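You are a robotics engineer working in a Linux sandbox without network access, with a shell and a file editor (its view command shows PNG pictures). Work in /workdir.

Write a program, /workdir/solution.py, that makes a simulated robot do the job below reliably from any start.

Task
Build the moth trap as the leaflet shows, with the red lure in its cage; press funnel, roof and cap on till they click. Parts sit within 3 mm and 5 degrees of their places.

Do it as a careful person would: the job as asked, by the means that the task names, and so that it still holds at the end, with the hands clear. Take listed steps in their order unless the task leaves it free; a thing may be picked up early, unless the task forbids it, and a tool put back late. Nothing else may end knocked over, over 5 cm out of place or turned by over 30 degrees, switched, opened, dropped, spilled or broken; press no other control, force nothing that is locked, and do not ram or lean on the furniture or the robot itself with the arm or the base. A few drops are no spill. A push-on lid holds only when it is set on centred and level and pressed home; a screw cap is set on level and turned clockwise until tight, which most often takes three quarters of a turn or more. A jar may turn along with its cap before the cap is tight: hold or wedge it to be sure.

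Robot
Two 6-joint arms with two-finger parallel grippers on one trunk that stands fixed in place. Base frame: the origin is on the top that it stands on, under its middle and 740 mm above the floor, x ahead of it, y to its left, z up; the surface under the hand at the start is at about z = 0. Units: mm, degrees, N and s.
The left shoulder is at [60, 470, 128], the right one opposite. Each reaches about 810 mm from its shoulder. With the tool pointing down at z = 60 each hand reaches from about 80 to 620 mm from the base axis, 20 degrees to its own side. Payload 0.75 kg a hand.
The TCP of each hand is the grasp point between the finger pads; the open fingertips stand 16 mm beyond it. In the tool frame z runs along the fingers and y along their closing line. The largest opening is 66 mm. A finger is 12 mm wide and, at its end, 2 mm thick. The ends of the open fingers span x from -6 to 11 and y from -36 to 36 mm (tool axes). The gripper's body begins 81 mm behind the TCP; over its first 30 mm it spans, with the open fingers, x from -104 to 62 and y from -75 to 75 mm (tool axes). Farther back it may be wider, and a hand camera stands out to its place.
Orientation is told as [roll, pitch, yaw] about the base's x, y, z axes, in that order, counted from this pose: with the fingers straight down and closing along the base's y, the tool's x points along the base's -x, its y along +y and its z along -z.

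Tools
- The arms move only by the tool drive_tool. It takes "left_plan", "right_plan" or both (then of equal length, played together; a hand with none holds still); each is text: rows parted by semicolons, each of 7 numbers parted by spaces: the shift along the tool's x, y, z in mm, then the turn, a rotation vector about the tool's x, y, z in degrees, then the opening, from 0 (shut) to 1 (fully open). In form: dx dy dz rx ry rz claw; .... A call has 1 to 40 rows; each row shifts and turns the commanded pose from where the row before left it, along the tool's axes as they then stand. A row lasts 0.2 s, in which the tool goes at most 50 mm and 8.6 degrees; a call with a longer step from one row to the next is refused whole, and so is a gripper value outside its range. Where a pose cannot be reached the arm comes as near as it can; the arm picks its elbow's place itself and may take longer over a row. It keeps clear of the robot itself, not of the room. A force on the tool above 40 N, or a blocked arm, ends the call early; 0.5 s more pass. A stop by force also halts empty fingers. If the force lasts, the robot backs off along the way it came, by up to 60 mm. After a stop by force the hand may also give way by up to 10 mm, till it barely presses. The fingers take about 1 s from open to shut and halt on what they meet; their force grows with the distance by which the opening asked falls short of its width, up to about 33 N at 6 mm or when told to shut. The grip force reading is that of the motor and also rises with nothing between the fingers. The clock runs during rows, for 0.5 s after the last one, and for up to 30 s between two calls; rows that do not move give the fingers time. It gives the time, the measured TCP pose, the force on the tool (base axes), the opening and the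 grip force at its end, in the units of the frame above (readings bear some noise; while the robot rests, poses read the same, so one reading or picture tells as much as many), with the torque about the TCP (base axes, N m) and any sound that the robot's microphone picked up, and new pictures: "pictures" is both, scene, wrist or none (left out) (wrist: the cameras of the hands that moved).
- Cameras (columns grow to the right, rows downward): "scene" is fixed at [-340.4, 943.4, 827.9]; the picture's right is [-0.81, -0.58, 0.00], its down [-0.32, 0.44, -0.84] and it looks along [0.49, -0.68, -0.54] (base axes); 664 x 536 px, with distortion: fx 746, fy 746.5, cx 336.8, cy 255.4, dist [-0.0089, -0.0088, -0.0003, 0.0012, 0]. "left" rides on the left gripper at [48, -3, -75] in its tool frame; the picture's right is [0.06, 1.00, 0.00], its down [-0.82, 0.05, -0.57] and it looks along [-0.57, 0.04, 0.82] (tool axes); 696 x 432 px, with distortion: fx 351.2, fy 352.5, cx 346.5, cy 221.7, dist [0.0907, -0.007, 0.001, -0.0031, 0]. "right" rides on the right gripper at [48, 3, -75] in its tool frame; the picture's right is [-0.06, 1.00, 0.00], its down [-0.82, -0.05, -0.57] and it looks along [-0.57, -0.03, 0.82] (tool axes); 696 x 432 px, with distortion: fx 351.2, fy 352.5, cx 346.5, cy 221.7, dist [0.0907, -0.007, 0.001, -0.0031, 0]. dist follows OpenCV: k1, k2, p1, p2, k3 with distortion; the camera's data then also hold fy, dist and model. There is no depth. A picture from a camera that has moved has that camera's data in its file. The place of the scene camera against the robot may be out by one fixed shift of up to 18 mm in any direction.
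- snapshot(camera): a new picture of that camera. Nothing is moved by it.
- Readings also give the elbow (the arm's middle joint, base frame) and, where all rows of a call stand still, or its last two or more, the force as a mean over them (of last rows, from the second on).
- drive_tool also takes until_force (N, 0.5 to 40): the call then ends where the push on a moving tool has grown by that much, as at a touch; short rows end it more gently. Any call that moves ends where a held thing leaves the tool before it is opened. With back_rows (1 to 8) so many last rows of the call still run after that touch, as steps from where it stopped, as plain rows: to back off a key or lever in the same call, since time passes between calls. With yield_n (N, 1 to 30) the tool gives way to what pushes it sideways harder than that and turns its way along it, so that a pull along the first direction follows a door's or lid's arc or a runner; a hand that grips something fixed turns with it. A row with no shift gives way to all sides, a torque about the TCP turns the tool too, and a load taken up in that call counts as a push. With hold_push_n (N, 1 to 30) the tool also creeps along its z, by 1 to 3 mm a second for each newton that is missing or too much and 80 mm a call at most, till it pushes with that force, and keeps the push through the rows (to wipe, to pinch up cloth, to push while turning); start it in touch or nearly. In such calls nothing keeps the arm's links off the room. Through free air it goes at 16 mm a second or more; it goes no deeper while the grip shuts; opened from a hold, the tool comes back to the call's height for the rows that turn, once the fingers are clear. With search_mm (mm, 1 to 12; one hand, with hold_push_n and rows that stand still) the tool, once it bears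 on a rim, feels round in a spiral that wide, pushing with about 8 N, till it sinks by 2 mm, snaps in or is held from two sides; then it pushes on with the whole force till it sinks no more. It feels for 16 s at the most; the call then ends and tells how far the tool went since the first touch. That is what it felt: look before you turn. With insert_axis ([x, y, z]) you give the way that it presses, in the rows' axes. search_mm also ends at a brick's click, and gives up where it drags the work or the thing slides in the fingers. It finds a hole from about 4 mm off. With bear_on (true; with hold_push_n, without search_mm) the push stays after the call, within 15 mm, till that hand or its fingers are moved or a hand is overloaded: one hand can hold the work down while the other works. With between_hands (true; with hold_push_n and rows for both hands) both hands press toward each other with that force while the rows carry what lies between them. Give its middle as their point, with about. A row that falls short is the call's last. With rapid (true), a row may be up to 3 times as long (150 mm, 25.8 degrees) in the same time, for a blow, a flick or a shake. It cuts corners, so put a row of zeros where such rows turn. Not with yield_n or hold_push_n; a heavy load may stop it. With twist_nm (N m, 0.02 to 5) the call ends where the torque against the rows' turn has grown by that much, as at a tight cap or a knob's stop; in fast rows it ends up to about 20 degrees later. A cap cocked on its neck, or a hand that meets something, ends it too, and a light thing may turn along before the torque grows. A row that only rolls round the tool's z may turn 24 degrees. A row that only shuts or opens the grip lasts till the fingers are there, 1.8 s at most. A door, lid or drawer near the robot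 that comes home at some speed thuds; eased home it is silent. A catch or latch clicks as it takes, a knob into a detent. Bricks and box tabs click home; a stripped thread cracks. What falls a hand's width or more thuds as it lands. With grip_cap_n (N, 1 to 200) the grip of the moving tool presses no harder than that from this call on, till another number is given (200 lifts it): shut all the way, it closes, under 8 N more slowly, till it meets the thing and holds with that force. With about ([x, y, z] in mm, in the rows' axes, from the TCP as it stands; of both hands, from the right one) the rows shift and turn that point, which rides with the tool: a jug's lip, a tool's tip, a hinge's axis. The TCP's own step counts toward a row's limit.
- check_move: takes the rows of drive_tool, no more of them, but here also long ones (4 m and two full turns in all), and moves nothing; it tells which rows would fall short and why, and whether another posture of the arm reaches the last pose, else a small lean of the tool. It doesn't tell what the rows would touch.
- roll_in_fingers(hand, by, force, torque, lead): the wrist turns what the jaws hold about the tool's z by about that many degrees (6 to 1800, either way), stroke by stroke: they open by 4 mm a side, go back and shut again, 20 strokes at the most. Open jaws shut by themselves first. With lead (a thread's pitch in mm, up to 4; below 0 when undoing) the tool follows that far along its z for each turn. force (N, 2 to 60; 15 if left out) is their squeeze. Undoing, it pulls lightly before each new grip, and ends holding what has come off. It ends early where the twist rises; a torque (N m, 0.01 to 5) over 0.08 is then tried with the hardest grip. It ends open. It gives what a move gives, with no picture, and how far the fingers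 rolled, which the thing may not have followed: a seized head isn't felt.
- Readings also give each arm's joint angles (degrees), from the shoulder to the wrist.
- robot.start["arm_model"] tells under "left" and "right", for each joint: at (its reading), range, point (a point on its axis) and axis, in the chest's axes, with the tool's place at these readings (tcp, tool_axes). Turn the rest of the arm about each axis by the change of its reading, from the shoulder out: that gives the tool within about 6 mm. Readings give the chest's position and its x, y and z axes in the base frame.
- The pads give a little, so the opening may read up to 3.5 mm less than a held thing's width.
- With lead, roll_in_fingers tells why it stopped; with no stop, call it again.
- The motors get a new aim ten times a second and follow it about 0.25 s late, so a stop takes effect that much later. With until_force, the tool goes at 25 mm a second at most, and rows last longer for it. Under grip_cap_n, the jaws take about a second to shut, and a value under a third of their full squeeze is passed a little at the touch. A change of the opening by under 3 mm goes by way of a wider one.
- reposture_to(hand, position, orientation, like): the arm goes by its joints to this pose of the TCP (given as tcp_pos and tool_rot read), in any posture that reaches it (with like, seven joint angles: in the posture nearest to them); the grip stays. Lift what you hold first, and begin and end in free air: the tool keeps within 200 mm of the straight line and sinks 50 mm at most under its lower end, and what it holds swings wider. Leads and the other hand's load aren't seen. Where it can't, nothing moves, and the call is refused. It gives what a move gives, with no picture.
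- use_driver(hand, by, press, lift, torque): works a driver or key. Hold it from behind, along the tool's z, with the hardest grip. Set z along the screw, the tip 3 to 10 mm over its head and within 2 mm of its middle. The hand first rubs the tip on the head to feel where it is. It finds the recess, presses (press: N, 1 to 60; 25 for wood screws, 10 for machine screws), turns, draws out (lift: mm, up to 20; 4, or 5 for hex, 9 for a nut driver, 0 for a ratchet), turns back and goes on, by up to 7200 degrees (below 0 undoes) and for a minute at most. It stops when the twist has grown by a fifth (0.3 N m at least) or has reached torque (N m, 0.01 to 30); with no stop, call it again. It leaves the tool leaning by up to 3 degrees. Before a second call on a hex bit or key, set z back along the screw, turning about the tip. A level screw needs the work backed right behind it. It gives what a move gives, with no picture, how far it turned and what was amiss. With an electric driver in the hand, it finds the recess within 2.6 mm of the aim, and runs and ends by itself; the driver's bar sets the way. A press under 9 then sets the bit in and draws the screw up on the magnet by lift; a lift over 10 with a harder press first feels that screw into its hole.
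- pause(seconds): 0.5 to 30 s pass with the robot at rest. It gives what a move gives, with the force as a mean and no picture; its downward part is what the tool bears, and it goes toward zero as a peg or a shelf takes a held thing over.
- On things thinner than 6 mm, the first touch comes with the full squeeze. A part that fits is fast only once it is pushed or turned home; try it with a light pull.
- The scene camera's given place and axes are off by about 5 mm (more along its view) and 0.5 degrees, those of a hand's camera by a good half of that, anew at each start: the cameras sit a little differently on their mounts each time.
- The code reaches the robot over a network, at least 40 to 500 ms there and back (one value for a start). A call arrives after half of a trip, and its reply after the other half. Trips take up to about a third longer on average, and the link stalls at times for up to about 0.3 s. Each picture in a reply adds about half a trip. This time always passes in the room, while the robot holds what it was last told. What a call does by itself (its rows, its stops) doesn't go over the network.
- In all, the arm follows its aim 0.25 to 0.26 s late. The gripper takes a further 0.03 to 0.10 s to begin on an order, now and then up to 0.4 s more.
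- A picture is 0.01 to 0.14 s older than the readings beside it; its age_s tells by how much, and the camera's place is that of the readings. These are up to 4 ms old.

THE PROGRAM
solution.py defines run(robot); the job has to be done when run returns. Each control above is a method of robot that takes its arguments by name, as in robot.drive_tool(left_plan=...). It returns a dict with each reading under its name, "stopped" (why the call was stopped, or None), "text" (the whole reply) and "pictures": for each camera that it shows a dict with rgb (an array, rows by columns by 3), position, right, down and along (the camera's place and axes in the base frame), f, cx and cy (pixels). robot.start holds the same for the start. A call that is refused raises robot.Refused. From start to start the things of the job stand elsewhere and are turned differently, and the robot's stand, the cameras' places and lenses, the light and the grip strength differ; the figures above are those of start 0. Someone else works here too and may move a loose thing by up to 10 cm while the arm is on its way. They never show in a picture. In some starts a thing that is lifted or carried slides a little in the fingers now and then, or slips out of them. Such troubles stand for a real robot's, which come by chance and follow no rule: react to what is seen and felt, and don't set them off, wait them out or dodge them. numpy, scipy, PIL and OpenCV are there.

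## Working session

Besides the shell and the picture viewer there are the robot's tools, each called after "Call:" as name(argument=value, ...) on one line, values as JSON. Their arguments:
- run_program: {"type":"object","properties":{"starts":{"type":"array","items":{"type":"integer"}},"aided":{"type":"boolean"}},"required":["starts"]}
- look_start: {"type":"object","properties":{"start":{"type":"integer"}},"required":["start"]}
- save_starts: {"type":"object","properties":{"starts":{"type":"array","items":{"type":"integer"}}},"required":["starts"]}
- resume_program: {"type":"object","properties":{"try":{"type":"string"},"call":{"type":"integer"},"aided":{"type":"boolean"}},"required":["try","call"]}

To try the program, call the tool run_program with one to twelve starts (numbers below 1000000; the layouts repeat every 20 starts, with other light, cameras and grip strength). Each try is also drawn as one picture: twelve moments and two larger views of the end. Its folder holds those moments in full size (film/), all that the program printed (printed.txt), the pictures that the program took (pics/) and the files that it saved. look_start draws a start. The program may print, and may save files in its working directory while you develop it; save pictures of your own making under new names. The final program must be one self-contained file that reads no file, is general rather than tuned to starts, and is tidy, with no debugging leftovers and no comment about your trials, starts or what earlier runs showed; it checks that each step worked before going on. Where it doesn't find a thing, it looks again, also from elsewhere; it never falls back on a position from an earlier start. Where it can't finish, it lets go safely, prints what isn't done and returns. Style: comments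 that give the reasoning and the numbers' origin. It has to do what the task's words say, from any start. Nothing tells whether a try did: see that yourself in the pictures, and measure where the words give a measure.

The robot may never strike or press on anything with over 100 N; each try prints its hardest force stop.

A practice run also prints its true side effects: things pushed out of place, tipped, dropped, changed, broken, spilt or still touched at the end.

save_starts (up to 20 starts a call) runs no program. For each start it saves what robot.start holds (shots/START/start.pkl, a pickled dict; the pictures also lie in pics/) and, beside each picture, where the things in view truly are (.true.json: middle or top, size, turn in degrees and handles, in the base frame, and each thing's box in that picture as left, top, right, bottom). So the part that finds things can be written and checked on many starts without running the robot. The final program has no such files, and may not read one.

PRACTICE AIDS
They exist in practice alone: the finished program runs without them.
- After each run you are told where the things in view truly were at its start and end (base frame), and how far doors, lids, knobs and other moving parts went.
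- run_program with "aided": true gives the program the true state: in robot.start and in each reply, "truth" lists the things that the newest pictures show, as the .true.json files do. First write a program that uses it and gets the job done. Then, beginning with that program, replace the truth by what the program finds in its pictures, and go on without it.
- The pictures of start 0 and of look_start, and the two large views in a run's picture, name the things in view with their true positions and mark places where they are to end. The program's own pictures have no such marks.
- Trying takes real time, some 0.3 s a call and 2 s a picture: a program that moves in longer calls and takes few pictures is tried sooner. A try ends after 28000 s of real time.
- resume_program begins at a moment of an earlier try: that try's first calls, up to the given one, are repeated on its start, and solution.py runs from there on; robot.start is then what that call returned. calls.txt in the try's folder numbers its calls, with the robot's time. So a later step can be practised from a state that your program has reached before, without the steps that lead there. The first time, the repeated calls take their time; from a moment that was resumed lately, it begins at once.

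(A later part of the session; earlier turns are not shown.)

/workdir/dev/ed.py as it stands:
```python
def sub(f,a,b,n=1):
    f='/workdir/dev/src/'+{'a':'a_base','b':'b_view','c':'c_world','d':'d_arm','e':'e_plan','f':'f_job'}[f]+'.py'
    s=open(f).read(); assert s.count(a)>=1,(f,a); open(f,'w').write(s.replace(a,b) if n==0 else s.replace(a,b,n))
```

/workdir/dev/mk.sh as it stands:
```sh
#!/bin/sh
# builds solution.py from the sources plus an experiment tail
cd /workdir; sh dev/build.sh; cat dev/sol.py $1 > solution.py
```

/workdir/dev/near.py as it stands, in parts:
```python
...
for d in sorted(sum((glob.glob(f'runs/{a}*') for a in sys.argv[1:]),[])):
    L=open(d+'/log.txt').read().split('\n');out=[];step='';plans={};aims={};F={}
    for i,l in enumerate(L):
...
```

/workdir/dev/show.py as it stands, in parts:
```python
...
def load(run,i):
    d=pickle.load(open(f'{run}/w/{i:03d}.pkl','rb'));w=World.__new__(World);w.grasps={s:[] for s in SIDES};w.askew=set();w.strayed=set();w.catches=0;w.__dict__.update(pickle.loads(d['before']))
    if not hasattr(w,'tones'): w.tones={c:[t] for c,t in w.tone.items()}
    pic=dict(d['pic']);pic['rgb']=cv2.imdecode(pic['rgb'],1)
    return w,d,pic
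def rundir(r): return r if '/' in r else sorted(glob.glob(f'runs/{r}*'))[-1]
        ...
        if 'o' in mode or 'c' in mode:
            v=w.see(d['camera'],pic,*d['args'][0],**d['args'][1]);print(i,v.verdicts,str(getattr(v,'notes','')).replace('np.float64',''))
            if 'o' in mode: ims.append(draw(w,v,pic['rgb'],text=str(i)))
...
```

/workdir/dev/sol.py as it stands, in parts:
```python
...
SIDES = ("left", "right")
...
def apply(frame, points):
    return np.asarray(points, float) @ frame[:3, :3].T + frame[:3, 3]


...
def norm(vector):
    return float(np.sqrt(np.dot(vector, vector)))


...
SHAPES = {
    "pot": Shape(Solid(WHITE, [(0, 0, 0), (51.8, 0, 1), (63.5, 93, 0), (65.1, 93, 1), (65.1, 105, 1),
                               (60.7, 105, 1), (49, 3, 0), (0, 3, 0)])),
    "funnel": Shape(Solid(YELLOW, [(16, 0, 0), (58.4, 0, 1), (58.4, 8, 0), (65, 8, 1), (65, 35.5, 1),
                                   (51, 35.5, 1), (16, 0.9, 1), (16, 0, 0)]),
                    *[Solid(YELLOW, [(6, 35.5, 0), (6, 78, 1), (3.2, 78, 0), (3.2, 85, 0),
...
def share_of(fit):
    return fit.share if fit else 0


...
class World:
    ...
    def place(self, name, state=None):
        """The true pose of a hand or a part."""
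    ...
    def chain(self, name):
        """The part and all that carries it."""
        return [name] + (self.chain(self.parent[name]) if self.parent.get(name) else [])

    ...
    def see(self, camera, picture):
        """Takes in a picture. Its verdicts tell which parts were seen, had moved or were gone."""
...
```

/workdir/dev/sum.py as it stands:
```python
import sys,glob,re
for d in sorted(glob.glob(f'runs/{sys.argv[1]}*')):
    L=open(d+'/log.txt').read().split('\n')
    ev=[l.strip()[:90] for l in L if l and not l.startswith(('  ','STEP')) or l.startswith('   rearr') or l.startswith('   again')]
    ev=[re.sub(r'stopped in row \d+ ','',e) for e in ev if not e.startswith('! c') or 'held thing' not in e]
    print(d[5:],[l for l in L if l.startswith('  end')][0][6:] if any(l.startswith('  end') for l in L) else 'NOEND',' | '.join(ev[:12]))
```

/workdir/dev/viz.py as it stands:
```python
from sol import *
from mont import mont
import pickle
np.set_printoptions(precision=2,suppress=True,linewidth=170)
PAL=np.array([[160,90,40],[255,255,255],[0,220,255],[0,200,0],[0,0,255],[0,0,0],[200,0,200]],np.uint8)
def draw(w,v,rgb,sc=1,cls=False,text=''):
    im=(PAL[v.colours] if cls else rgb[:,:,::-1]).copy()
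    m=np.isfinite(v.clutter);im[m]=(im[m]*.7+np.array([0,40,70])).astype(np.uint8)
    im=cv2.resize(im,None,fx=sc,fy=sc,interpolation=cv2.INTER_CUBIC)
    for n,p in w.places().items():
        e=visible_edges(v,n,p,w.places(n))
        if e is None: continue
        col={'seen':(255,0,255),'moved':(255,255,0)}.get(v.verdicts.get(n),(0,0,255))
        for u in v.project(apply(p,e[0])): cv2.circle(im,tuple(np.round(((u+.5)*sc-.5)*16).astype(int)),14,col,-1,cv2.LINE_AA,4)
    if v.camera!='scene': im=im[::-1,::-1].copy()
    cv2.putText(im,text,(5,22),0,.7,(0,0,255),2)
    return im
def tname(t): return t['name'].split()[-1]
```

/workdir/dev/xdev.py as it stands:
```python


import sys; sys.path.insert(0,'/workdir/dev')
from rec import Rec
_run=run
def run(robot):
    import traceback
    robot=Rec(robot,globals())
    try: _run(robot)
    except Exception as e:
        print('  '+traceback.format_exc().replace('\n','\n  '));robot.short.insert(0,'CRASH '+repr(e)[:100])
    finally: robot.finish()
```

```bash
cd /workdir; export OMP_NUM_THREADS=1; nproc; cat > dev/t42.py <<'EOF'
# every "moved" verdict of a part that was not lost: prior error, posterior error, evidence
from show import *
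import re
for run in sys.argv[1:]:
  run=rundir(run)
  for l in open(run+'/log.txt'):
    m=re.match(r'  #(\d+) ',l)
    if not m or ':m' not in l: continue
    i=int(m.group(1))
    w,d,pic=load(run,i)
    prior={n:apply(w.place(n),SHAPES[n].middle) for n in w.parent if w.chain(n)[-1] not in w.lost}
    held={n:w.chain(n)[-1] in SIDES for n in w.parent}
    if not any(f'{n}:m' in l for n in prior): continue
    v=w.see(d['camera'],pic)
    for n in prior:
        if v.verdicts.get(n)!='moved' or n not in d['truth']: continue
        t=np.array(d['truth'][n]['centre']);b=apply(w.place(n),SHAPES[n].middle)
        e0,e1=norm(prior[n]-t),norm(b-t)
        tr=[x for x in getattr(v,'tried',[]) if x[0]==n]
        tr=max(tr,key=lambda x:x[2])[2:4] if tr else ''
        print('BAD' if e1>e0+1 else '   ',run[5:],i,d['camera'][0],n,'H' if held[n] else '',f'{e0:.1f}->{e1:.1f}',str([tuple(x[1:]) for x in v.notes if x[0]==n]).replace('np.float64','').replace('(','').replace(')',';'),tr and (int(tr[0]),tr[1].tolist()),flush=True)
EOF
ls -d runs/05[012]* runs/049* runs/048* runs/047* | xargs -P 4 -n 3 python dev/t42.py > /tmp/t42.txt 2>&1; wc -l /tmp/t42.txt; sort /tmp/t42.txt | cut -c1-260
```

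```text
1
57 /tmp/t42.txt
    050_start63 4 r lure  6.3->2.7 [1.0;, 0.97;, 0.0;, 1.0;, 40.1;;] 
    050_start68 15 l funnel H 32.9->3.5 [0.56;, 0.91;, 0.16;, 0.95;, 397.0;;, 'near', 0.2;, 0.8;;] 
    050_start68 6 r roof  7.2->6.9 [0.74;, 0.97;, 0.01;, 0.98;, 47.3;;, 'near', 0.98;, 46.9;;] 
    050_start68 60 r roof  4.9->4.9 [0.86;, 0.98;, 0.01;, 0.99;, 50.0;;, 'near', 0.99;, 50.0;;] 
    050_start69 13 l pot  52.6->1.4 [0.75;, 0.88;, 0.12;, 0.91;, 911.0;;] 
    050_start69 2 r cap  1.2->2.1 [0.93;, 1.0;, 0.04;, 0.93;, 34.7;;, 'near', 0.96;, 33.4;;] 
    050_start69 52 l roof H 2.0->1.3 [0.89;, 0.97;, 0.05;, 0.99;, 46.1;;, 'near', 1.0;, 45.9;;] 
    050_start70 125 l cap  4.2->3.9 [1.0;, 0.99;, 0.04;, 0.63;, 8.2;;, 'near', 0.67;, 8.0;;] 
    050_start70 133 r cage  10.5->3.5 [0.73;, 0.87;, 0.0;, 0.98;, 111.5;;, 'near', 0.18;, 7.7;;] 
    050_start70 36 l funnel  2.7->2.4 [0.73;, 0.98;, 0.02;, 0.88;, 127.8;;, 'near', 0.88;, 125.6;;] 
    050_start70 37 l funnel  5.8->2.7 [0.97;, 0.99;, 0.02;, 0.89;, 79.3;;, 'near', 0.88;, 79.1;;] 
    051_start71 27 l roof H 3.2->4.1 [0.91;, 0.98;, 0.04;, 0.97;, 46.9;;, 'near', 0.97;, 46.4;;] 
    051_start75 23 r roof  57.6->5.1 [0.75;, 0.83;, 0.15;, 0.05;, 3684.6;;, 0.81;, 0.99;, 0.0;, 0.95;, 0.6;;] (235, [0.95, 3.0, 0.81, 0.99, 0.01, 0.99])
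    051_start75 7 l cage  6.7->7.2 [1.0;, 0.88;, 0.01;, 0.94;, 40.7;;, 'near', 0.97;, 40.5;;] 
    051_start75 7 l cap  7.3->7.9 [1.0;, 0.99;, 0.03;, 0.99;, 32.0;;, 'near', 1.0;, 31.8;;] 
    051_start75 7 l roof  6.8->7.2 [0.62;, 0.95;, 0.01;, 0.9;, 42.4;;, 'near', 0.91;, 41.3;;] 
    051_start75 9 l funnel  7.7->6.7 [0.83;, 1.0;, 0.01;, 0.92;, 36.3;;, 'near', 0.05;, 4.7;;] 
    051_start77 7 l cage  7.7->8.5 [1.0;, 0.93;, 0.0;, 0.91;, 35.3;;, 'near', 0.93;, 32.3;;] 
    051_start79 102 l funnel H 4.8->1.5 [0.56;, 0.96;, 0.04;, 0.84;, 587.7;;, 'near', 0.84;, 505.2;;] 
    051_start79 12 l funnel  80.0->1.3 [0.57;, 0.64;, 0.33;, 0, None;, 0.71;, 1.0;, 0.0;, 0.96;, 0.4;;] (208, [0.96, 4.57, 0.71, 1.0, 0.0, 0.75])
    051_start80 23 l funnel H 14.3->6.2 [0.55;, 0.95;, 0.06;, 0.89;, 45.7;;, 'near', 0.34;, 16.8;;] 
    051_start81 23 l funnel  90.4->26.4 [0.63;, 0.78;, 0.21;, 0.05;, 499.1;;, 0.68;, 0.99;, 0.0;, 0.98;, 4.9;;] (252, [0.98, 5.27, 0.67, 1.0, 0.0, 0.98])
    051_start81 24 l funnel  26.4->4.8 [0.93;, 0.99;, 0.01;, 0.96;, 1281.1;;] 
    051_start81 31 r funnel H 14.6->3.3 ['wide', 0.59;, 0.92;, 0;, 0.94;, 0.94;, 0.05;, 0.92;, 69.6;;, 'near', 0.23;, 3.0;;] 
    051_start81 9 l cap  9.9->4.6 [1.0;, 0.99;, 0.02;, 0.99;, 49.0;;, 'near', 0.99;, 50.9;;] 
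    051_start82 2 r cage  11.7->5.2 [1.0;, 0.84;, 0.0;, 0.84;, 62.4;;] 
    051_start82 34 l cage  74.8->2.4 [0.0, 0.0, 1.0, 0, None;, 1.0;, 0.92;, 0.01;, 0.88;, 0.3;;] (100, [0.87, inf, 1.0, 0.93, 0.0, 1.0])
    051_start82 4 r roof  8.5->4.8 [0.82;, 0.98;, 0.01;, 0.95;, 36.0;;, 'near', 0.95;, 36.7;;] 
    052_start72 72 r cap H 12.0->5.4 [0.81;, 0.94;, 0.0;, 0.99;, 48.5;;, 'near', 0.99;, 47.8;;] 
    052_start85 12 l pot  67.1->4.4 [0.58;, 0.85;, 0.45;, 0, None;, 0.75;, 1.0;, 0.05;, 0.84;, 2.9;;] (134, [0.82, inf, 0.75, 1.0, 0.04, 0.92])
    052_start85 13 l pot  6.6->2.1 [0.98;, 1.0;, 0.03;, 0.87;, 56.6;;, 'near', 0.85;, 55.9;;] 
    052_start87 68 l cage H 5.2->1.4 [0.44;, 0.87;, 0.0;, 0.82;, 57.9;;, 'near', 0.81;, 58.6;;] 
    052_start89 28 r roof  73.1->1.1 [0.74;, 0.83;, 0.21;, 0.04;, 551.2;;, 0.74;, 0.95;, 0.04;, 0.94;, 0.7;;] (199, [0.95, 2.56, 0.76, 0.98, 0.02, 0.94])
    052_start93 15 l funnel H 33.4->4.9 [0.59;, 0.92;, 0.02;, 0.92;, 395.0;;, 'near', 0.32;, 49.5;;] 
   REVERSED cap
   REVERSED cap
BAD 049_start67 2 r roof  3.5->10.1 [1.0;, 0.98;, 0.12;, 0.87;, 55.0;;, 'near', 0.86;, 55.7;;] 
BAD 050_start68 100 l cap  3.1->4.2 [0.49;, 1.0;, 0.03;, 1.0;, 3.0;;] 
BAD 050_start68 6 r cap  4.7->5.9 [1.0;, 0.99;, 0.06;, 0.87;, 51.6;;, 'near', 0.88;, 52.4;;] 
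BAD 050_start68 6 r lure  3.6->7.1 [1.0;, 0.92;, 0.0;, 1.0;, 46.2;;, 'near', 1.0;, 46.6;;] 
BAD 050_start69 129 l roof  2.6->5.6 [0.6;, 0.97;, 0.01;, 0.91;, 37.2;;, 'near', 0.92;, 37.5;;] 
BAD 050_start69 2 r roof  1.8->6.0 [1.0;, 0.98;, 0.15;, 0.95;, 60.4;;, 'near', 0.08;, 35.5;;] 
BAD 051_start75 6 r cage  5.3->6.7 [1.0;, 0.89;, 0.0;, 1.0;, 62.5;;, 'near', 1.0;, 61.8;;] 
BAD 051_start75 6 r cap  5.9->7.3 [0.64;, 0.99;, 0.08;, 1.0;, 54.0;;, 'near', 1.0;, 53.0;;] 
BAD 051_start75 6 r funnel  6.1->10.6 [0.6;, 0.95;, 0.0;, 0.91;, 69.2;;, 'near', 0.93;, 66.9;;] 
BAD 051_start75 6 r roof  5.0->6.8 [0.93;, 0.98;, 0.01;, 0.95;, 64.9;;, 'near', 0.95;, 65.1;;] 
BAD 051_start76 2 r roof  6.9->8.9 [0.62;, 0.96;, 0.03;, 0.95;, 83.8;;] 
BAD 051_start77 6 r cage  3.4->7.7 [1.0;, 0.83;, 0.0;, 0.94;, 70.3;;, 'near', 0.94;, 68.2;;] 
BAD 051_start77 6 r cap  4.7->6.7 [1.0;, 0.99;, 0.02;, 0.84;, 57.1;;, 'near', 0.85;, 56.0;;] 
BAD 051_start80 15 r pot H 6.3->16.2 [0.47;, 1.0;, 0.15;, 0.83;, 58.4;;, 'near', 0.29;, 10.2;;] 
BAD 051_start81 4 r roof  4.0->7.1 [0.53;, 0.98;, 0.01;, 0.99;, 46.2;;, 'near', 0.99;, 46.2;;] 
BAD 051_start81 8 l cage  3.5->9.7 [1.0;, 0.91;, 0.0;, 0.89;, 38.9;;, 'near', 0.93;, 41.2;;] 
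BAD 051_start81 8 l cap  2.9->10.5 [0.99;, 0.99;, 0.02;, 0.97;, 78.1;;, 'near', 0.98;, 79.4;;] 
BAD 051_start82 5 r cage  1.2->5.6 [1.0;, 0.87;, 0.0;, 0.92;, 36.4;;, 'near', 0.91;, 34.7;;] 
BAD 052_start72 66 l pot  6.2->26.4 [0.75;, 1.0;, 0.45;, 0, None;, 'near', 0.42;, 38.3;;, 0.78;, 1.0;, 0.02;, 0.56;, 10.1;;, 'near', 0.28;, 6.4;;] (17, [0.63, inf, 0.71, 1.0, 0.03, 0.73])
BAD 052_start72 70 r cap H 5.5->11.0 ['wide', 0.77;, 0.81;, 0;, 0.53;, 1.0;, 0.14;, 0.81;, 70.7;;, 'near', 0.76;, 43.2;;] 
BAD 052_start87 67 r cage H 1.5->5.4 ['wide', 0.74;, 0.5;, 0;, 0.89;, 0.93;, 0.01;, 0.74;, 45.4;;, 'near', 0.55;, 31.0;;] 
```

```bash
cd /workdir/dev; python - <<'EOF'
from ed import sub
sub('c', "fit = wide if share_of(wide) > 0.8 else fit", "fit = wide if share_of(wide) > max(share_of(fit) + 0.15, 0.8) else fit")
sub('c', """        if fit is None:
            return False
        before =""", """        if share_of(fit) < (0.5 if near is None else 0.75):     # it takes a good fit to give up a known place
            return False
        before =""")
EOF
cd /workdir; export OMP_NUM_THREADS=1; sh dev/mk.sh dev/xdev.py; python dev/t42.py runs/052_start72 runs/052_start85 | cut -c1-200; cat dev/src/d_arm.py
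```

```text
BAD 052_start72 70 r cap H 5.5->10.1 ['wide', 0.77;, 0.81;, 0;, 0.53;, 1.0;, 0.14;, 0.77;, 57.4;;, 'near', 0.76;, 43.2;;] 
    052_start72 72 r cap H 12.0->5.4 [0.81;, 0.94;, 0.0;, 0.99;, 48.5;;, 'near', 0.99;, 47.8;;] 
    052_start85 12 l pot  67.1->4.4 [0.58;, 0.85;, 0.45;, 0, None;, 0.75;, 1.0;, 0.05;, 0.84;, 2.9;;] (134, [0.82, inf, 0.75, 1.0, 0.04, 0.92])
    052_start85 13 l pot  6.6->2.1 [0.98;, 1.0;, 0.03;, 0.87;, 56.6;;, 'near', 0.85;, 55.9;;] 


# ----------------------------------------------------------------------------
# Moving an arm
# ----------------------------------------------------------------------------

# Measured by turning the joints to and fro, and by pressing on the table: how many degrees friction
# keeps each joint behind its aim; how far it sags; and its stiffness in N m for a degree.
PLAY = np.array([0.12, 0.62, 0.5, 0.15, 0.2, 0.15])
SAG = np.array([0, 0.05, 0.3, 0, 0, 0])
STIFFNESS = np.array([5, 5.5, 5, 2, 2, 2])
SHOULDER_JOINT, WRIST_JOINTS = 1, slice(3, 6)
TOUCH = 7.0     # N; friction alone makes the upward force read up to 5
POISE = 5.0     # the height from which a part is aimed at its opening


class Trouble(Exception):
    """A step that did not work."""


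class Missing(Trouble):
    """A part that a full search did not bring up."""


def other_side(side):
    return SIDES[1 - SIDES.index(side)]


def radial(side, point):
    return bearing(point - SHOULDER[side])


class Room:
    """What an arm must keep clear of: table, leaflet, mast, the other arm and the parts."""

    def __init__(self, world, side, places=None, alone=False):
        self.side, self.leaflet = side, world.leaflet
        self.places = places if places is not None else {
            name: place for name, place in world.places().items() if world.chain(name)[-1] != side}
        other = other_side(side)
        # By check_move, an arm gives its own foot a berth that is some 30 mm wider.
        self.balls = np.vstack([MAST, *ARM_FEET.values(), [*SHOULDER[side], 98]])
        self.other = np.zeros((0, 4)) if alone else np.vstack(arm_balls(
            other, world.joints[other], world.place(other), world.gap[other]))

    def distance(self, balls, floor=0.0):
        """The least distance of the balls from anything, with the table counted at the height floor."""
        points = balls[:, :3]
        away = (cdist(points, self.balls[:, :3]) - self.balls[:, 3]).min(1)
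        away = np.minimum(away, points[:, 2] - floor)
        if self.leaflet is not None:
            away = np.minimum(away, leaflet_distance(apply(inv(self.leaflet), points)) - LEAFLET_DOUBT)
        return min([(away - balls[:, 3]).min()] + [SHAPES[name].distance(moved(inv(place), balls))
                                                   for name, place in self.places.items()])

    def in_sight(self, eye, target, spare):
        """Whether nothing stands between the two, up to spare mm from the target."""
        balls = rod(eye, target + spare * (eye - target) / norm(eye - target), 5)
        return self.distance(balls) > 0 and (cdist(balls[:, :3], self.other[:, :3]) > self.other[:, 3]).all()

    def clearance(self, tool, gap, load=None, floor=0.0):
        """The least distance of arm, hand and load (balls, tool frame) from anything."""
        joints = inverse(self.side, tool)
        if not within_range(joints, 2):
            return -np.inf
        links = [moved(tool, load)] if load is not None else []
        links += arm_balls(self.side, joints, tool, gap)
        balls = np.vstack(links)
        between_arms = cdist(balls[:, :3], self.other[:, :3]) - self.other[:, 3] - balls[:, 3:]
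        # The upper arm starts in its own foot, so it is checked against the other arm only.
        return min(self.distance(np.vstack(links[:-1]), floor), between_arms.min(initial=np.inf))


def within_range(joints, spare):
    """With so many degrees to spare for the joints' errors: 4 to work there, 2 to pass through.

    Elbow and wrist must keep well off their straight postures, at 11 and 0 degrees.
    """
    return (joints is not None and joints[2] > 17 + 4 * spare and joints[4] > 3 * spare
            and (joints > JOINT_RANGE[0] + spare).all() and (joints < JOINT_RANGE[1] - spare).all())


def line(start, end, stride=20.0):
    """Poses along the straight way, without the start."""
    step = between(start, end)
    count = int(max(norm(step[:3]), 4 * norm(step[3:])) / stride) + 1
    return [nudged(start, step * (i + 1) / count) for i in range(count)]


def swing(side, start, end):
    """Poses along the way on which all joints turn evenly, without the start."""
    first, last = inverse(side, start), inverse(side, end)
    count = int(max(abs(last - first) * [2.5, 2.5, 1.5, 1, 1, 1]) / 6) + 1
    return [forward(side, joints)[2] for joints in np.linspace(first, last, count + 1)[1:]]


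def climb(side, tool, clearance):
    """Poses from this one up to 440 mm. Where straight up is tight or out of reach, a stride also
    goes in, out or aside, or leans the hand outward, which draws the wrist in."""
    path = [tool]
    while path[-1][2, 3] < 440:
        out = outward(radial(side, path[-1][:3, 3]))
        across, best, best_worth = np.cross(UP, out), None, -np.inf
        for penalty, (ahead, aside, lean) in enumerate(((0, 0, 0), (0, 0, 5), (-15, 0, 0), (-15, 0, 5), (0, 15, 0),
                                                       (0, -15, 0), (15, 0, 0), (-35, 0, 0))):
            if best_worth >= 28 - penalty:
                break
            tool = nudged(path[-1], np.r_[20 * UP + ahead * out + aside * across, -lean * across])
            worth = min(clearance(tool), 28) - penalty
            if worth > best_worth:
                best, best_worth = tool, worth
        if best is None:
            break
        path.append(best)
    return path


class Arm:
    def __init__(self, robot, world, side):
        self.robot, self.world, self.side = robot, world, side
        self.claw, self.reply, self.heard, self.view = 1.0, {}, "", None
        self.handle = None          # the part by which it holds its load
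        self.watches = None         # the part in the other hand that it has come to look at
        self.aim, self.sag = world.read[side], SAG.copy()   # the aim is the commanded pose

    @property
    def tool(self):
        return self.world.place(self.side)

    @property
    def gap(self):
        return self.world.gap[self.side]

    @property
    def held(self):
        return next((name for name, parent in self.world.parent.items() if parent == self.side), None)

    @property
    def slipped(self):
        """The thinnest hold, the pot's rim, keeps the fingers 4 mm apart."""
        return self.held is not None and self.gap < 1.5

    def load(self):
        """What the hand carries, as points in the tool frame."""
        points = [apply(inv(self.tool) @ self.world.place(name), SHAPES[name].hull)
                  for name in self.world.stack(self.side)]
        return np.pad(np.vstack(points), [(0, 0), (0, 1)]) if points else None

    @property
    def angles(self):
        """Worked back from the tool's pose, which reads finer than the joints."""
        return inverse(self.side, self.world.read[self.side])

    @property
    def push(self):
        """How hard the tool is pushed up."""
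        return self.reply[self.side + "_ft_force"][2]

    def play(self, aims):
        """Commands these poses, one a row, with the grip as it is set."""
        for first in range(0, len(aims), 40):
            batch = [self.aim, *aims[first:first + 40]]
            steps = [inv(before) @ after for before, after in zip(batch, batch[1:])]
            plan = "; ".join(" ".join(f"{v:.3f}" for v in [*step[:3, 3], *rotvec(step[:3, :3]), self.claw])
                             for step in steps)
            self.reply = self.robot.drive_tool(**{self.side + "_plan": plan})
            self.world.note(self.reply)
            self.heard += self.world.hear(self.reply)
            halted = self.reply["stopped"] or "out of reach" in self.reply["text"] and "out of reach"
            self.aim = self.world.read[self.side] if halted else batch[-1]
            if self.slipped:
                raise Trouble(f"the {self.held} slipped out of the fingers")
            if halted:
                raise Trouble(f"the {self.side} arm was stopped ({halted})")

    def set_claw(self, opening):
        self.claw = opening / OPENING
        self.play([self.aim] * 3)

    def turn_joints(self, targets, anew=False):
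        """Takes the joints through these angles, each with its aim ahead by its play.

        A joint that is not to turn is held by its friction: it is aimed where it stands if its play
        is wide or all aims are set anew, else it keeps its aim.
        Returns by how much the turned joints missed.
        """
        at, turned, aims = self.angles, np.zeros(6, bool), [self.aim]
        aim = np.where((PLAY > 0.3) | anew, at - self.sag, inverse(self.side, self.aim))
        for angles in targets:
            turns = abs(angles - at) > 0.05
            aim = np.where(turns, angles - self.sag + np.sign(angles - at) * PLAY, aim)
            at, turned = np.where(turns, angles, at), turned | turns
            aims += line(aims[-1], forward(self.side, aim)[2], 33)
        self.play(aims[1:] + aims[-1:])
        return turned * (self.angles - at)

    def turn_freely(self, targets):
        """The same in free air, where a miss teaches the sag. Up to 0.3 degrees of it is chance."""
        miss = self.turn_joints(targets)
        if self.push < TOUCH:
            self.sag += np.sign(miss) * np.maximum(np.minimum(abs(miss) / 2, 0.2), abs(miss) - 0.5)

    def way(self, path, stride):
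        """Joint angles through these true poses, at most stride mm apart."""
        angles = [inverse(self.side, self.world.reading_for(self.side, tool))
                  for start, end in zip([self.tool, *path], path) for tool in line(start, end, stride)]
        if any(row is None for row in angles):
            raise Trouble(f"the {self.side} arm can't reach that far")
        return angles

    def move(self, *path):
        self.watches = None
        self.turn_freely(self.way(path, 22 if self.held else 30))

    def rise(self, height):
        """Straight up, as far as it reaches. No height just takes the push off, so that no joint creeps."""
        while height > 0 and not within_range(inverse(self.side, raised(self.tool, height)), 3):
            height -= 5
        self.turn_joints(self.way([raised(self.tool, max(height, 0))], 12), anew=True)

    def settle(self, goal, tolerance):
        """Straight to a pose near by, and again while it is off. Tells whether it got near."""
        for _ in range(4):
            self.turn_freely(self.way([goal], 8))
            off = between(self.tool, goal)
            if max(norm(off[:2]), abs(off[2]) / 1.5, norm(off[3:])) < tolerance or self.push > TOUCH + 2:
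                break
        print("   settle", _, off, self.push)  # DEV
        return norm(off[:3]) < tolerance + 3

    def levers(self, points):
        """How these points of the tool move for a degree of each joint: point, direction, joint."""
        angles = self.angles
        return slopes(lambda step: apply(forward(self.side, angles + step)[2], points), 6)

    def take_aim(self, goal, points, tolerance):
        """From just above a pose, trims the wrist till a dip will bring the tool's points onto it.

        Each joint sticks and then slips by some 0.3 degrees. That is 2.5 mm for the long links but
        only 1 mm for the wrist, so a few tries with the wrist alone land within half of that.
        """
        for attempt in range(14):
            error, levers = apply(goal, points) - apply(self.tool, points), self.levers(points)
            # The dip's arc will take up the height and so shift the points a little.
            arc = levers[:, :2, SHOULDER_JOINT] / levers[:, 2:, SHOULDER_JOINT].mean()
            miss = error[:, :2] - arc * error[:, 2].mean()
            if np.linalg.norm(miss, axis=1).max() < tolerance * (1 + attempt / 12):
                break
            if error[:, 2].max() > -1.5 or abs(miss).max() > 4:
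                self.settle(raised(goal, POISE), 2)
                continue
            effect = (levers[:, :2] - arc[..., None] * levers[:, 2].mean(0))[..., WRIST_JOINTS].reshape(-1, 3)
            angles = self.angles
            angles[WRIST_JOINTS] += np.linalg.solve(effect.T @ effect + 0.3 * np.eye(3), effect.T @ miss.ravel())
            self.turn_freely([angles])
        print("   aim", attempt, np.linalg.norm(miss, axis=1).max().round(2), error[:, 2].mean().round(1))  # DEV

    def dip(self, height):
        """Down to that height by the shoulder alone, whose jerks are nearly upright and so do no harm."""
        angles, lever = self.angles, self.levers(np.zeros((1, 3)))[0, 2, SHOULDER_JOINT]
        step = np.eye(6)[SHOULDER_JOINT] * min(height - self.tool[2, 3], 0) / lever
        self.turn_joints([angles + step / 2, angles + step])

    def creep(self, goal):
        """Slowly to a pose near by, at which the hand may touch something."""
        self.turn_joints(self.way([goal], 4), anew=True)

    def press(self, goal, point, most):
        """To the goal, then bears straight down at a point of the tool. Tells whether that clicked.

        The cap clicks at about 12 N. From 15 N on, a sideways drift can pry the funnel's catch open,
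        so the push grows by only 2 N at a time and each step leans against the drift.
        """
        self.creep(goal)
        for _ in range(most):
            print("   press", _, between(goal, self.tool), self.reply[self.side + "_ft_force"], self.heard)  # DEV
            if "snap" in self.heard or self.push > most or self.tool[2, 3] < goal[2, 3] - 6:
                break
            torques = -2 * self.levers(point[None])[0, 2] * np.degrees(1e-3)
            aim = forward(self.side, inverse(self.side, self.aim) + torques / STIFFNESS)[2]
            self.play([pose((goal - self.tool)[:3, 3] * [0.6, 0.6, 0]) @ aim] * 2)
        return "snap" in self.heard

    def ways(self, goal, clearance):
        """Paths to try, the short ones first: up, across and down, and then also drawn in on top."""
        if inverse(self.side, goal) is None or inverse(self.side, self.tool) is None:
            return
        yield swing(self.side, self.tool, goal)
        climbs = [climb(self.side, end, clearance) for end in (self.tool, goal)]
        for pull, height in grid([0, 100, 200], [120, 200, 280, 360, 440]):
            up, down = ([tool for i, tool in enumerate(poses) if not i or tool[2, 3] < height + 10]
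                        for poses in climbs)
            first, last = (pose(-pull * outward(radial(self.side, poses[-1][:3, 3]))) @ poses[-1]
                           for poses in (up, down))
            if clearance(first) > -np.inf and clearance(last) > -np.inf:
                yield (up[1:] + line(up[-1], first) + swing(self.side, first, last) + line(last, down[-1])
                       + down[-2::-1])

    def route(self, goal):
        """A clear way to the goal, or None."""
        room, load = Room(self.world, self.side), self.load()

        def clearance(tool):
            return room.clearance(tool, max(self.gap, self.claw * OPENING), load)

        ends = [(end[:3, 3], clearance(end)) for end in (self.tool, goal)]
        best, best_score = None, -10
        for path in self.ways(goal, clearance):
            score = np.inf
            for tool in path:
                # 25 mm covers the arm's lag and cut corners; near the ends less has to do.
                wanted = min(25, *[0.8 * max(free, 0) + 0.1 * norm(tool[:3, 3] - at) for at, free in ends
                                   if free > -np.inf])
                score = min(score, clearance(tool) - wanted)
                if score <= best_score:
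                    break
            else:
                best, best_score = path, score
                if score >= 0:
                    break
        return best

    def travel(self, goal):
        path = self.route(goal)
        if path is None:
            raise Trouble(f"the {self.side} arm finds no clear way")
        self.move(*path)

    def look(self):
        """Takes a picture and returns the verdicts on it."""
        self.view = self.world.look(self.robot, self.side)
        return self.view.verdicts

    def looking_at(self, target, distance, heading, slope):
        """The tool pose whose camera sees the target below the fingertips, so far away and down."""
        # The camera's picture is free of the fingers from 3 to 27 degrees off the tool's axis.
        tool = tool_pose([0, 0, 0], heading, 90 - slope - 19)
        sight = rot(heading * UP) @ rot(slope * Y_AXIS) @ X_AXIS
        eye = (tool @ self.world.given_mount[self.side])[:3, 3]
        return pose(target - distance * sight - eye, tool[:3, :3])

    def viewpoints(self, target, spare, distances, slopes_down, turns):
        """Free poses with a clear view of the target: for each turn off the arm's line, the best."""
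        room = Room(self.world, self.side)
        for turn in turns:
            for slope, distance in grid(slopes_down, distances):
                tool = self.looking_at(target, distance, radial(self.side, target) + turn, slope)
                eye = (tool @ self.world.given_mount[self.side])[:3, 3]
                if (within_range(inverse(self.side, tool), 4) and room.clearance(tool, OPENING) > 22
                        and room.in_sight(eye, target, spare)):
                    yield tool
                    break

    def look_from(self, tool):
        """The verdicts on a picture from there; none if there is no way."""
        path = self.route(tool)
        if path is None:
            return {}
        self.move(*path)
        return self.look()
```

Call:
run_program(starts=[92,94,95,96,97,98,99,100,101,102,103,104], aided=true)

```text
start 92: the program ran to its end; ended at 508 s after 255 calls; force stops 0; side effects: none; picture: runs/053_start92/film.png
truly, at the start (base frame, mm): trap pot middle [368.0, 396.0, 53.0], turned -60.0 degrees; lure cage middle [265.0, 201.0, 27.0], turned 148.0 degrees; moth lure middle [275.0, -13.0, 11.0], turned 49.0 degrees; trap funnel middle [81.0, 248.0, 44.0], turned 109.0 degrees; trap roof middle [484.0, -55.0, 20.0], turned 123.0 degrees; trap cap middle [180.0, 106.0, 13.0], turned 174.0 degrees; trap leaflet middle [600.0, 392.0, 133.0], turned -91.0 degrees
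truly, at the end (base frame, mm): trap pot middle [155.0, -22.0, 53.0], turned -121.0 degrees; lure cage middle [155.0, -22.0, 202.0], turned 137.0 degrees; trap funnel middle [155.0, -22.0, 141.0], turned 121.0 degrees; trap roof middle [155.0, -22.0, 195.0], turned 121.0 degrees; trap cap middle [155.0, -22.0, 220.0], turned -172.0 degrees
[c255] The trap is built.

start 94: the program ran to its end; ended at 454 s after 214 calls; force stops 0; side effects: none; picture: runs/053_start94/film.png
truly, at the start (base frame, mm): trap pot middle [213.0, -8.0, 53.0], turned -167.0 degrees; lure cage middle [207.0, 105.0, 27.0], turned -20.0 degrees; moth lure middle [430.0, 189.0, 11.0], turned -90.0 degrees; trap funnel middle [254.0, 293.0, 44.0], turned -69.0 degrees; trap roof middle [412.0, -234.0, 20.0], turned 135.0 degrees; trap cap middle [392.0, -77.0, 13.0], turned 143.0 degrees; trap leaflet middle [559.0, 378.0, 133.0], turned -87.0 degrees
truly, at the end (base frame, mm): trap pot middle [215.0, -5.0, 53.0], turned -167.0 degrees; trap funnel middle [215.0, -5.0, 141.0], turned -91.0 degrees; trap roof middle [215.0, -5.0, 195.0], turned 179.0 degrees; trap cap middle [215.0, -5.0, 220.0], turned 172.0 degrees; trap leaflet middle [559.0, 378.0, 133.0], turned -87.0 degrees
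[c214] The trap is built.

start 95: the program ran to its end; ended at 480 s after 207 calls; force stops 0; side effects: none; picture: runs/053_start95/film.png
truly, at the start (base frame, mm): trap pot middle [190.0, 52.0, 53.0], turned 102.0 degrees; lure cage middle [376.0, 24.0, 27.0], turned 104.0 degrees; moth lure middle [211.0, 195.0, 11.0], turned -57.0 degrees; trap funnel middle [334.0, 350.0, 44.0], turned 50.0 degrees; trap roof middle [239.0, -159.0, 20.0], turned -127.0 degrees; trap cap middle [412.0, 92.0, 13.0], turned 134.0 degrees; trap leaflet middle [560.0, 327.0, 133.0], turned -89.0 degrees
truly, at the end (base frame, mm): trap pot middle [187.0, 52.0, 53.0], turned 100.0 degrees; trap funnel middle [187.0, 52.0, 141.0], turned -6.0 degrees; trap roof middle [187.0, 52.0, 195.0], turned -96.0 degrees; trap cap middle [187.0, 52.0, 220.0], turned 107.0 degrees
[c207] The trap is built.

start 96: the program ran to its end; ended at 479 s after 234 calls; force stops 0; side effects: none; picture: runs/053_start96/film.png
truly, at the start (base frame, mm): trap pot middle [408.0, 75.0, 53.0], turned -97.0 degrees; lure cage middle [226.0, 118.0, 27.0], turned -87.0 degrees; moth lure middle [263.0, 52.0, 11.0], turned 91.0 degrees; trap funnel middle [300.0, 385.0, 44.0], turned 143.0 degrees; trap roof middle [302.0, -245.0, 20.0], turned -55.0 degrees; trap cap middle [472.0, -143.0, 13.0], turned -73.0 degrees; trap leaflet middle [650.0, 322.0, 133.0], turned -87.0 degrees
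truly, at the end (base frame, mm): trap pot middle [184.0, -59.0, 53.0], turned -145.0 degrees; trap funnel middle [184.0, -59.0, 141.0], turned 84.0 degrees; trap roof middle [184.0, -59.0, 195.0], turned -6.0 degrees; trap cap middle [184.0, -59.0, 220.0], turned -48.0 degrees
[c234] The trap is built.

start 97: the program ran to its end; ended at 449 s after 206 calls; force stops 0; side effects: none; picture: runs/053_start97/film.png
truly, at the start (base frame, mm): trap pot middle [149.0, 60.0, 53.0], turned -176.0 degrees; lure cage middle [271.0, -23.0, 27.0], turned 166.0 degrees; moth lure middle [255.0, 254.0, 11.0], turned 103.0 degrees; trap funnel middle [139.0, 253.0, 44.0], turned 116.0 degrees; trap roof middle [41.0, -272.0, 20.0], turned -138.0 degrees; trap cap middle [241.0, -94.0, 13.0], turned 70.0 degrees; trap leaflet middle [395.0, 308.0, 133.0], turned -94.0 degrees
truly, at the end (base frame, mm): trap pot middle [148.0, 58.0, 53.0], turned -175.0 degrees; trap funnel middle [148.0, 58.0, 141.0], turned 123.0 degrees; trap roof middle [148.0, 58.0, 195.0], turned 123.0 degrees; trap cap middle [148.0, 58.0, 220.0], turned 103.0 degrees; trap leaflet middle [395.0, 308.0, 133.0], turned -94.0 degrees
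[c206] The trap is built.

start 98: the program ran to its end; ended at 461 s after 206 calls; force stops 0; side effects: none; picture: runs/053_start98/film.png
truly, at the start (base frame, mm): trap pot middle [286.0, 30.0, 53.0], turned 7.0 degrees; lure cage middle [96.0, 273.0, 27.0], turned -82.0 degrees; moth lure middle [126.0, 348.0, 11.0], turned 72.0 degrees; trap funnel middle [308.0, 298.0, 44.0], turned -150.0 degrees; trap roof middle [260.0, -232.0, 20.0], turned -40.0 degrees; trap cap middle [227.0, 158.0, 13.0], turned 31.0 degrees; trap leaflet middle [553.0, 322.0, 133.0], turned -91.0 degrees
truly, at the end (base frame, mm): trap pot middle [288.0, 32.0, 53.0], turned 5.0 degrees; trap funnel middle [288.0, 32.0, 141.0], turned 166.0 degrees; trap roof middle [288.0, 32.0, 195.0], turned -14.0 degrees; trap cap middle [288.0, 32.0, 220.0], turned 44.0 degrees; trap leaflet middle [553.0, 322.0, 133.0], turned -91.0 degrees
[c206] The trap is built.

start 99: the program ran to its end; ended at 495 s after 214 calls; force stops 0; side effects: none; picture: runs/053_start99/film.png
truly, at the start (base frame, mm): trap pot middle [327.0, 105.0, 53.0], turned -1.0 degrees; lure cage middle [267.0, -13.0, 27.0], turned -159.0 degrees; moth lure middle [283.0, -61.0, 11.0], turned 58.0 degrees; trap funnel middle [342.0, 357.0, 44.0], turned 48.0 degrees; trap roof middle [500.0, -311.0, 20.0], turned -85.0 degrees; trap cap middle [183.0, -119.0, 13.0], turned -76.0 degrees; trap leaflet middle [600.0, 301.0, 133.0], turned -94.0 degrees
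truly, at the end (base frame, mm): trap pot middle [327.0, 104.0, 53.0], turned -2.0 degrees; trap funnel middle [327.0, 104.0, 141.0], turned 6.0 degrees; trap roof middle [327.0, 104.0, 195.0], turned -84.0 degrees; trap cap middle [327.0, 104.0, 220.0], turned -54.0 degrees
[c214] The trap is built.

start 100: the program ran to its end; ended at 430 s after 219 calls; force stops 0; side effects: none; picture: runs/053_start100/film.png
truly, at the start (base frame, mm): trap pot middle [210.0, 71.0, 53.0], turned -122.0 degrees; lure cage middle [157.0, 288.0, 27.0], turned 98.0 degrees; moth lure middle [345.0, 164.0, 11.0], turned 8.0 degrees; trap funnel middle [290.0, 325.0, 44.0], turned 136.0 degrees; trap roof middle [273.0, -186.0, 20.0], turned 178.0 degrees; trap cap middle [348.0, 66.0, 13.0], turned -53.0 degrees; trap leaflet middle [559.0, 237.0, 133.0], turned -89.0 degrees
truly, at the end (base frame, mm): trap pot middle [155.0, -20.0, 53.0], turned -123.0 degrees; trap funnel middle [155.0, -20.0, 141.0], turned 75.0 degrees; trap roof middle [155.0, -20.0, 195.0], turned 165.0 degrees; trap cap middle [155.0, -20.0, 220.0], turned -73.0 degrees
[c219] The trap is built.

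start 101: the program ran to its end; ended at 475 s after 229 calls; force stops 0; side effects: none; picture: runs/053_start101/film.png
truly, at the start (base frame, mm): trap pot middle [518.0, -6.0, 53.0], turned -81.0 degrees; lure cage middle [225.0, 157.0, 27.0], turned -89.0 degrees; moth lure middle [323.0, 185.0, 11.0], turned -119.0 degrees; trap funnel middle [272.0, 343.0, 44.0], turned -162.0 degrees; trap roof middle [306.0, -197.0, 20.0], turned 3.0 degrees; trap cap middle [389.0, 133.0, 13.0], turned -95.0 degrees
truly, at the end (base frame, mm): trap pot middle [225.0, -5.0, 53.0], turned -68.0 degrees; trap funnel middle [225.0, -5.0, 141.0], turned 165.0 degrees; trap roof middle [225.0, -5.0, 195.0], turned -15.0 degrees; trap cap middle [225.0, -5.0, 220.0], turned -115.0 degrees
[c229] The trap is built.

start 102: the program ran to its end; ended at 415 s after 210 calls; force stops 0; side effects: none; picture: runs/053_start102/film.png
truly, at the start (base frame, mm): trap pot middle [421.0, 93.0, 53.0], turned 33.0 degrees; lure cage middle [413.0, -72.0, 27.0], turned -41.0 degrees; moth lure middle [296.0, 67.0, 11.0], turned 29.0 degrees; trap funnel middle [327.0, 374.0, 44.0], turned 115.0 degrees; trap roof middle [199.0, -170.0, 20.0], turned -24.0 degrees; trap cap middle [232.0, 114.0, 13.0], turned 112.0 degrees; trap leaflet middle [633.0, 366.0, 133.0], turned -92.0 degrees
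truly, at the end (base frame, mm): trap pot middle [166.0, 0.0, 53.0], turned 19.0 degrees; lure cage middle [166.0, -1.0, 202.0], turned -19.0 degrees; trap funnel middle [166.0, 0.0, 141.0], turned 44.0 degrees; trap roof middle [166.0, 0.0, 195.0], turned -46.0 degrees; trap cap middle [166.0, 0.0, 220.0], turned 136.0 degrees
[c210] The trap is built.

start 103: the program ran to its end; ended at 423 s after 217 calls; force stops 0; side effects: none; picture: runs/053_start103/film.png
truly, at the start (base frame, mm): trap pot middle [103.0, 143.0, 53.0], turned -11.0 degrees; lure cage middle [377.0, 104.0, 27.0], turned 26.0 degrees; moth lure middle [351.0, -56.0, 11.0], turned -100.0 degrees; trap funnel middle [323.0, 359.0, 44.0], turned -77.0 degrees; trap roof middle [393.0, -280.0, 20.0], turned 132.0 degrees; trap cap middle [278.0, 2.0, 13.0], turned -3.0 degrees; trap leaflet middle [598.0, 362.0, 133.0], turned -92.0 degrees
truly, at the end (base frame, mm): trap pot middle [102.0, 139.0, 53.0], turned -9.0 degrees; trap funnel middle [102.0, 139.0, 141.0], turned -140.0 degrees; trap roof middle [102.0, 139.0, 195.0], turned -140.0 degrees; trap cap middle [102.0, 139.0, 220.0], turned -25.0 degrees
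[c217] The trap is built.

start 104: the program ran to its end; ended at 504 s after 219 calls; force stops 0; side effects: none; picture: runs/053_start104/film.png
truly, at the start (base frame, mm): trap pot middle [159.0, 134.0, 53.0], turned 8.0 degrees; lure cage middle [221.0, -49.0, 27.0], turned -54.0 degrees; moth lure middle [376.0, 37.0, 11.0], turned -32.0 degrees; trap funnel middle [237.0, 340.0, 44.0], turned 120.0 degrees; trap roof middle [309.0, -203.0, 20.0], turned 144.0 degrees; trap cap middle [309.0, 171.0, 13.0], turned -166.0 degrees; trap leaflet middle [551.0, 349.0, 133.0], turned -88.0 degrees
truly, at the end (base frame, mm): trap pot middle [160.0, 144.0, 53.0], turned 8.0 degrees; trap funnel middle [160.0, 144.0, 141.0], turned 81.0 degrees; trap roof middle [160.0, 144.0, 195.0], turned 171.0 degrees; trap cap middle [160.0, 144.0, 220.0], turned -79.0 degrees; trap leaflet middle [551.0, 349.0, 133.0], turned -88.0 degrees
[c219] The trap is built.
```

```bash
cd /workdir; export OMP_NUM_THREADS=1; python dev/near.py 053; python dev/sum.py 053 | cut -c1-220; grep -n "share_of(wide)\|give up a known" dev/src/c_world.py
```

```text
053_start100 plans  aims  F 2.6 4.0 11.7 |
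053_start101 plans  aims  F 1.5 3.2 11.0 |
053_start102 plans  aims  F 1.8 5.0 9.8 |
053_start103 plans {'funnel': 2} aims  F 2.6 3.7 12.7 |
053_start104 plans {'cage': 2} aims  F 1.5 3.2 10.4 | roof:seat[-0.1, 3.9, -0.3, 0.0, -0.0] roof:seat[-0.4, 3.7, 0.4, 0.1, -0.0] roof:seat[-0.3, 4.4, 0.1, -0.0, -0.0] roof:seat[-0.3, 4.1, 0.4, -0.2, 0.0] roof:seat[-0.2, 4.5, 0.6, -0.0, 0.1] cage:seat-hidden
053_start92 plans  aims  F 1.1 5.1 12.0 | red0.15
053_start94 plans  aims  F 2.2 3.7 13.1 |
053_start95 plans {'lure': 2} aims  F 2.0 2.1 10.9 |
053_start96 plans  aims  F 2.2 4.5 10.5 |
053_start97 plans  aims  F -0.7 -0.1 10.8 |
053_start98 plans {'funnel': 2} aims  F 2.2 4.6 9.7 |
053_start99 plans  aims  F 2.4 2.1 12.5 |
053_start100  66 pictures, 630 s real, 69 s cpu rearrange pot 11.3 3.5 [160. -20.  -0.] [0. 0. 1.] | The trap is built.
053_start101  68 pictures, 656 s real, 73 s cpu rearrange pot 22.7 2.9 [220.   0.  -0.] [0. 0. 1.] | The trap is built.
053_start102  66 pictures, 652 s real, 79 s cpu rearrange pot 13.6 8.7 [160.   0.  -0.] [0. 0. 1.] | The trap is built.
053_start103  67 pictures, 626 s real, 63 s cpu The trap is built.
053_start104  68 pictures, 717 s real, 81 s cpu The trap is built.
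053_start92  67 pictures, 715 s real, 86 s cpu rearrange pot 24.5 10.7 [160. -20.  -0.] [0. 0. 1.] | The trap is built.
053_start94  62 pictures, 635 s real, 59 s cpu The trap is built.
053_start95  64 pictures, 628 s real, 59 s cpu The trap is built.
053_start96  66 pictures, 675 s real, 74 s cpu rearrange pot 14.0 6.5 [180. -60.  -0.] [0. 0. 1.] | The trap is built.
053_start97  60 pictures, 672 s real, 79 s cpu The trap is built.
053_start98  65 pictures, 627 s real, 62 s cpu The trap is built.
053_start99  59 pictures, 642 s real, 67 s cpu The trap is built.
282:            view.notes = getattr(view, 'notes', []) + [(name, 'wide', round(share_of(fit), 2), round(share_of(wide), 2), 0)]  # DEV
283:            fit = wide if share_of(wide) > max(share_of(fit) + 0.15, 0.8) else fit
336:        if share_of(fit) < (0.5 if near is None else 0.75):     # it takes a good fit to give up a known place
```

```bash
cd /workdir; awk '/STEP roof/,/STEP lure/' runs/053_start104/log.txt | cut -c1-170
```

```text
STEP roof
   plan roof (np.float64(3.0), 'right', 30, 0, 66.0)
  #23 c57 t159 right roof:s(1,-1,-0) cage:s(-0,0,-1) lure:s(0,1,-0)
   settle 0 [-1.1 -1.1 -0.9 -0.4 -0.2  0.2] 0.7
  #24 c59 t162 right roof:s(1,-1,-0) lure:s(0,1,-0)
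   settle 0 [-0.6 -1.6  0.2 -0.2 -0.  -0.4] 2.3
  #25 c61 t165 right roof:s(1,-1,-0) lure:s(0,1,-0)
   settle 0 [-0.9  0.1 -0.7 -0.2  0.3  0.2] 1.6
   grip True [ 1.4  0.4 -1.   0.1 -0.1 -0.3] 9.1
  #26 c67 t173 right roof:s(1,-0,-0)
  #27 c69 t182 right roof:s(-2,1,-0)
  #28 c71 t192 left funnel:s(-2,1,-0) roof:s(-1,1,-0) cap:s(-1,2,-0) cage:s(-0,0,-1)
  #29 c74 t207 left funnel:s(-1,1,-0) roof:s(-2,1,-1) cage:s(-0,0,-1)
   doubt 0.41 [  16.7    0.3   34.4   -0.9 -149.6    0.5]
   settle 2 [-0.6 -0.3 -1.1  0.1  0.   0.1] -1.8
  #30 c78 t213 right roof:s(-1,1,-0)
  #31 c79 t213 left funnel:s(-1,1,-0) roof:s(-1,1,-1) cage:s(-0,0,-1)
   doubt 0.58 [  16.8    0.3   34.3   -1.  -149.6    0.5]
   aim 6 0.45 -13.7
   dip 5.5 1.5 [-0.7  3. ] -1.9 
   dip 7.5 2.6 [-0.6  3.6] 3.8 
   dip 9.5 6.1 [-0.6  3.4] 0.4 
  ! c89 t228 None snap right [159.0, 135.8, 210.2] 41.3
   press 0 [-0.5  2.4  0.8  0.4 -0.1  0.2] [0.8, 7.2, 3.2] snap
  #32 c94 t235 left roof:s(-1,1,-0)
   seated seen [-0.1  3.9 -0.3  0.  -0.   0.1]
  #33 c95 t235 right roof:s(-1,1,1)
   seated seen [-0.4  3.7  0.4  0.1 -0.   0. ]
  #34 c97 t241 left roof:s(-1,1,0) lure:s(0,1,-0)
   seated seen [-0.3  4.4  0.1 -0.  -0.  -0. ]
  #35 c99 t247 left roof:s(-1,1,1) cage:s(-0,0,-1)
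   seated seen [-0.3  4.1  0.4 -0.2  0.  -0.1]
  #36 c102 t262 left roof:s(-1,1,1) cage:s(-0,0,-1) lure:s(0,1,-0)
   seated seen [-0.2  4.5  0.6 -0.   0.1 -0. ]
STEP cage
   plan cage (0.2, 'left', 20, 0, 66.0)
  #37 c105 t277 left cage:s(0,1,-1)
   settle 0 [ 1.1  1.5  2.5 -0.2 -0.3  0.3] 1.1
  #38 c107 t280 left cage:s(-0,1,-1)
  #39 c110 t286 right roof:s(-1,-2,0) cage:s(-0,0,-1) lure:s(-0,1,-0)
   plan cage (1.8, 'left', 10, 0, 66.0)
  #40 c113 t293 left cage:s(-0,0,-1)
   settle 0 [ 1.  -0.6  2.9 -0.1 -0.  -0.1] 1.1
  #41 c115 t296 left cage:s(-0,0,-1)
   settle 0 [-0.7  0.   1.8 -0.   0.1 -0.1] 0.4
  #42 c117 t298 left cage:s(-0,0,-1)
   settle 3 [-1.   0.9 -0.5  0.2  0.1  0. ] -0.8
   grip True [ 1.  -0.9  0.5 -0.2 -0.1 -0. ] -0.8
  #43 c125 t309 left cage:s(0,1,-0)
  #44 c127 t316 left roof:s(-1,1,0) cap:s(-1,2,-0) cage:s(-1,0,1) lure:s(0,1,-0)
  #45 c129 t323 right roof:s(-1,1,0)
   doubt 0.55 [  11.5    0.2   46.4  -65.4 -157.6    5.8]
   settle 1 [ 1.5 -0.5 -0.8  0.3  0.3  0.2] 1.4
  #46 c132 t327 left roof:s(-1,1,0) cage:s(-1,0,0) lure:t(-0,1,-0)
  #47 c133 t327 right roof:s(-1,1,0)
   doubt 0.47 [  11.5    0.1   46.4  -65.4 -157.5    5.8]
   aim 4 0.58 -3.6
   dip 5.5 6.3 [ 0.8 -2.8] 0.5 
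  #48 c144 t345 right roof:s(-1,1,0)
   seated hidden [0. 0. 0. 0. 0. 0.]
  #49 c145 t345 left roof:s(-1,1,0) cage:s(-1,1,0) lure:s(-0,1,-0)
   seated seen [-0.  -0.3  0.7 -0.1 -0.  -0. ]
STEP lure
```

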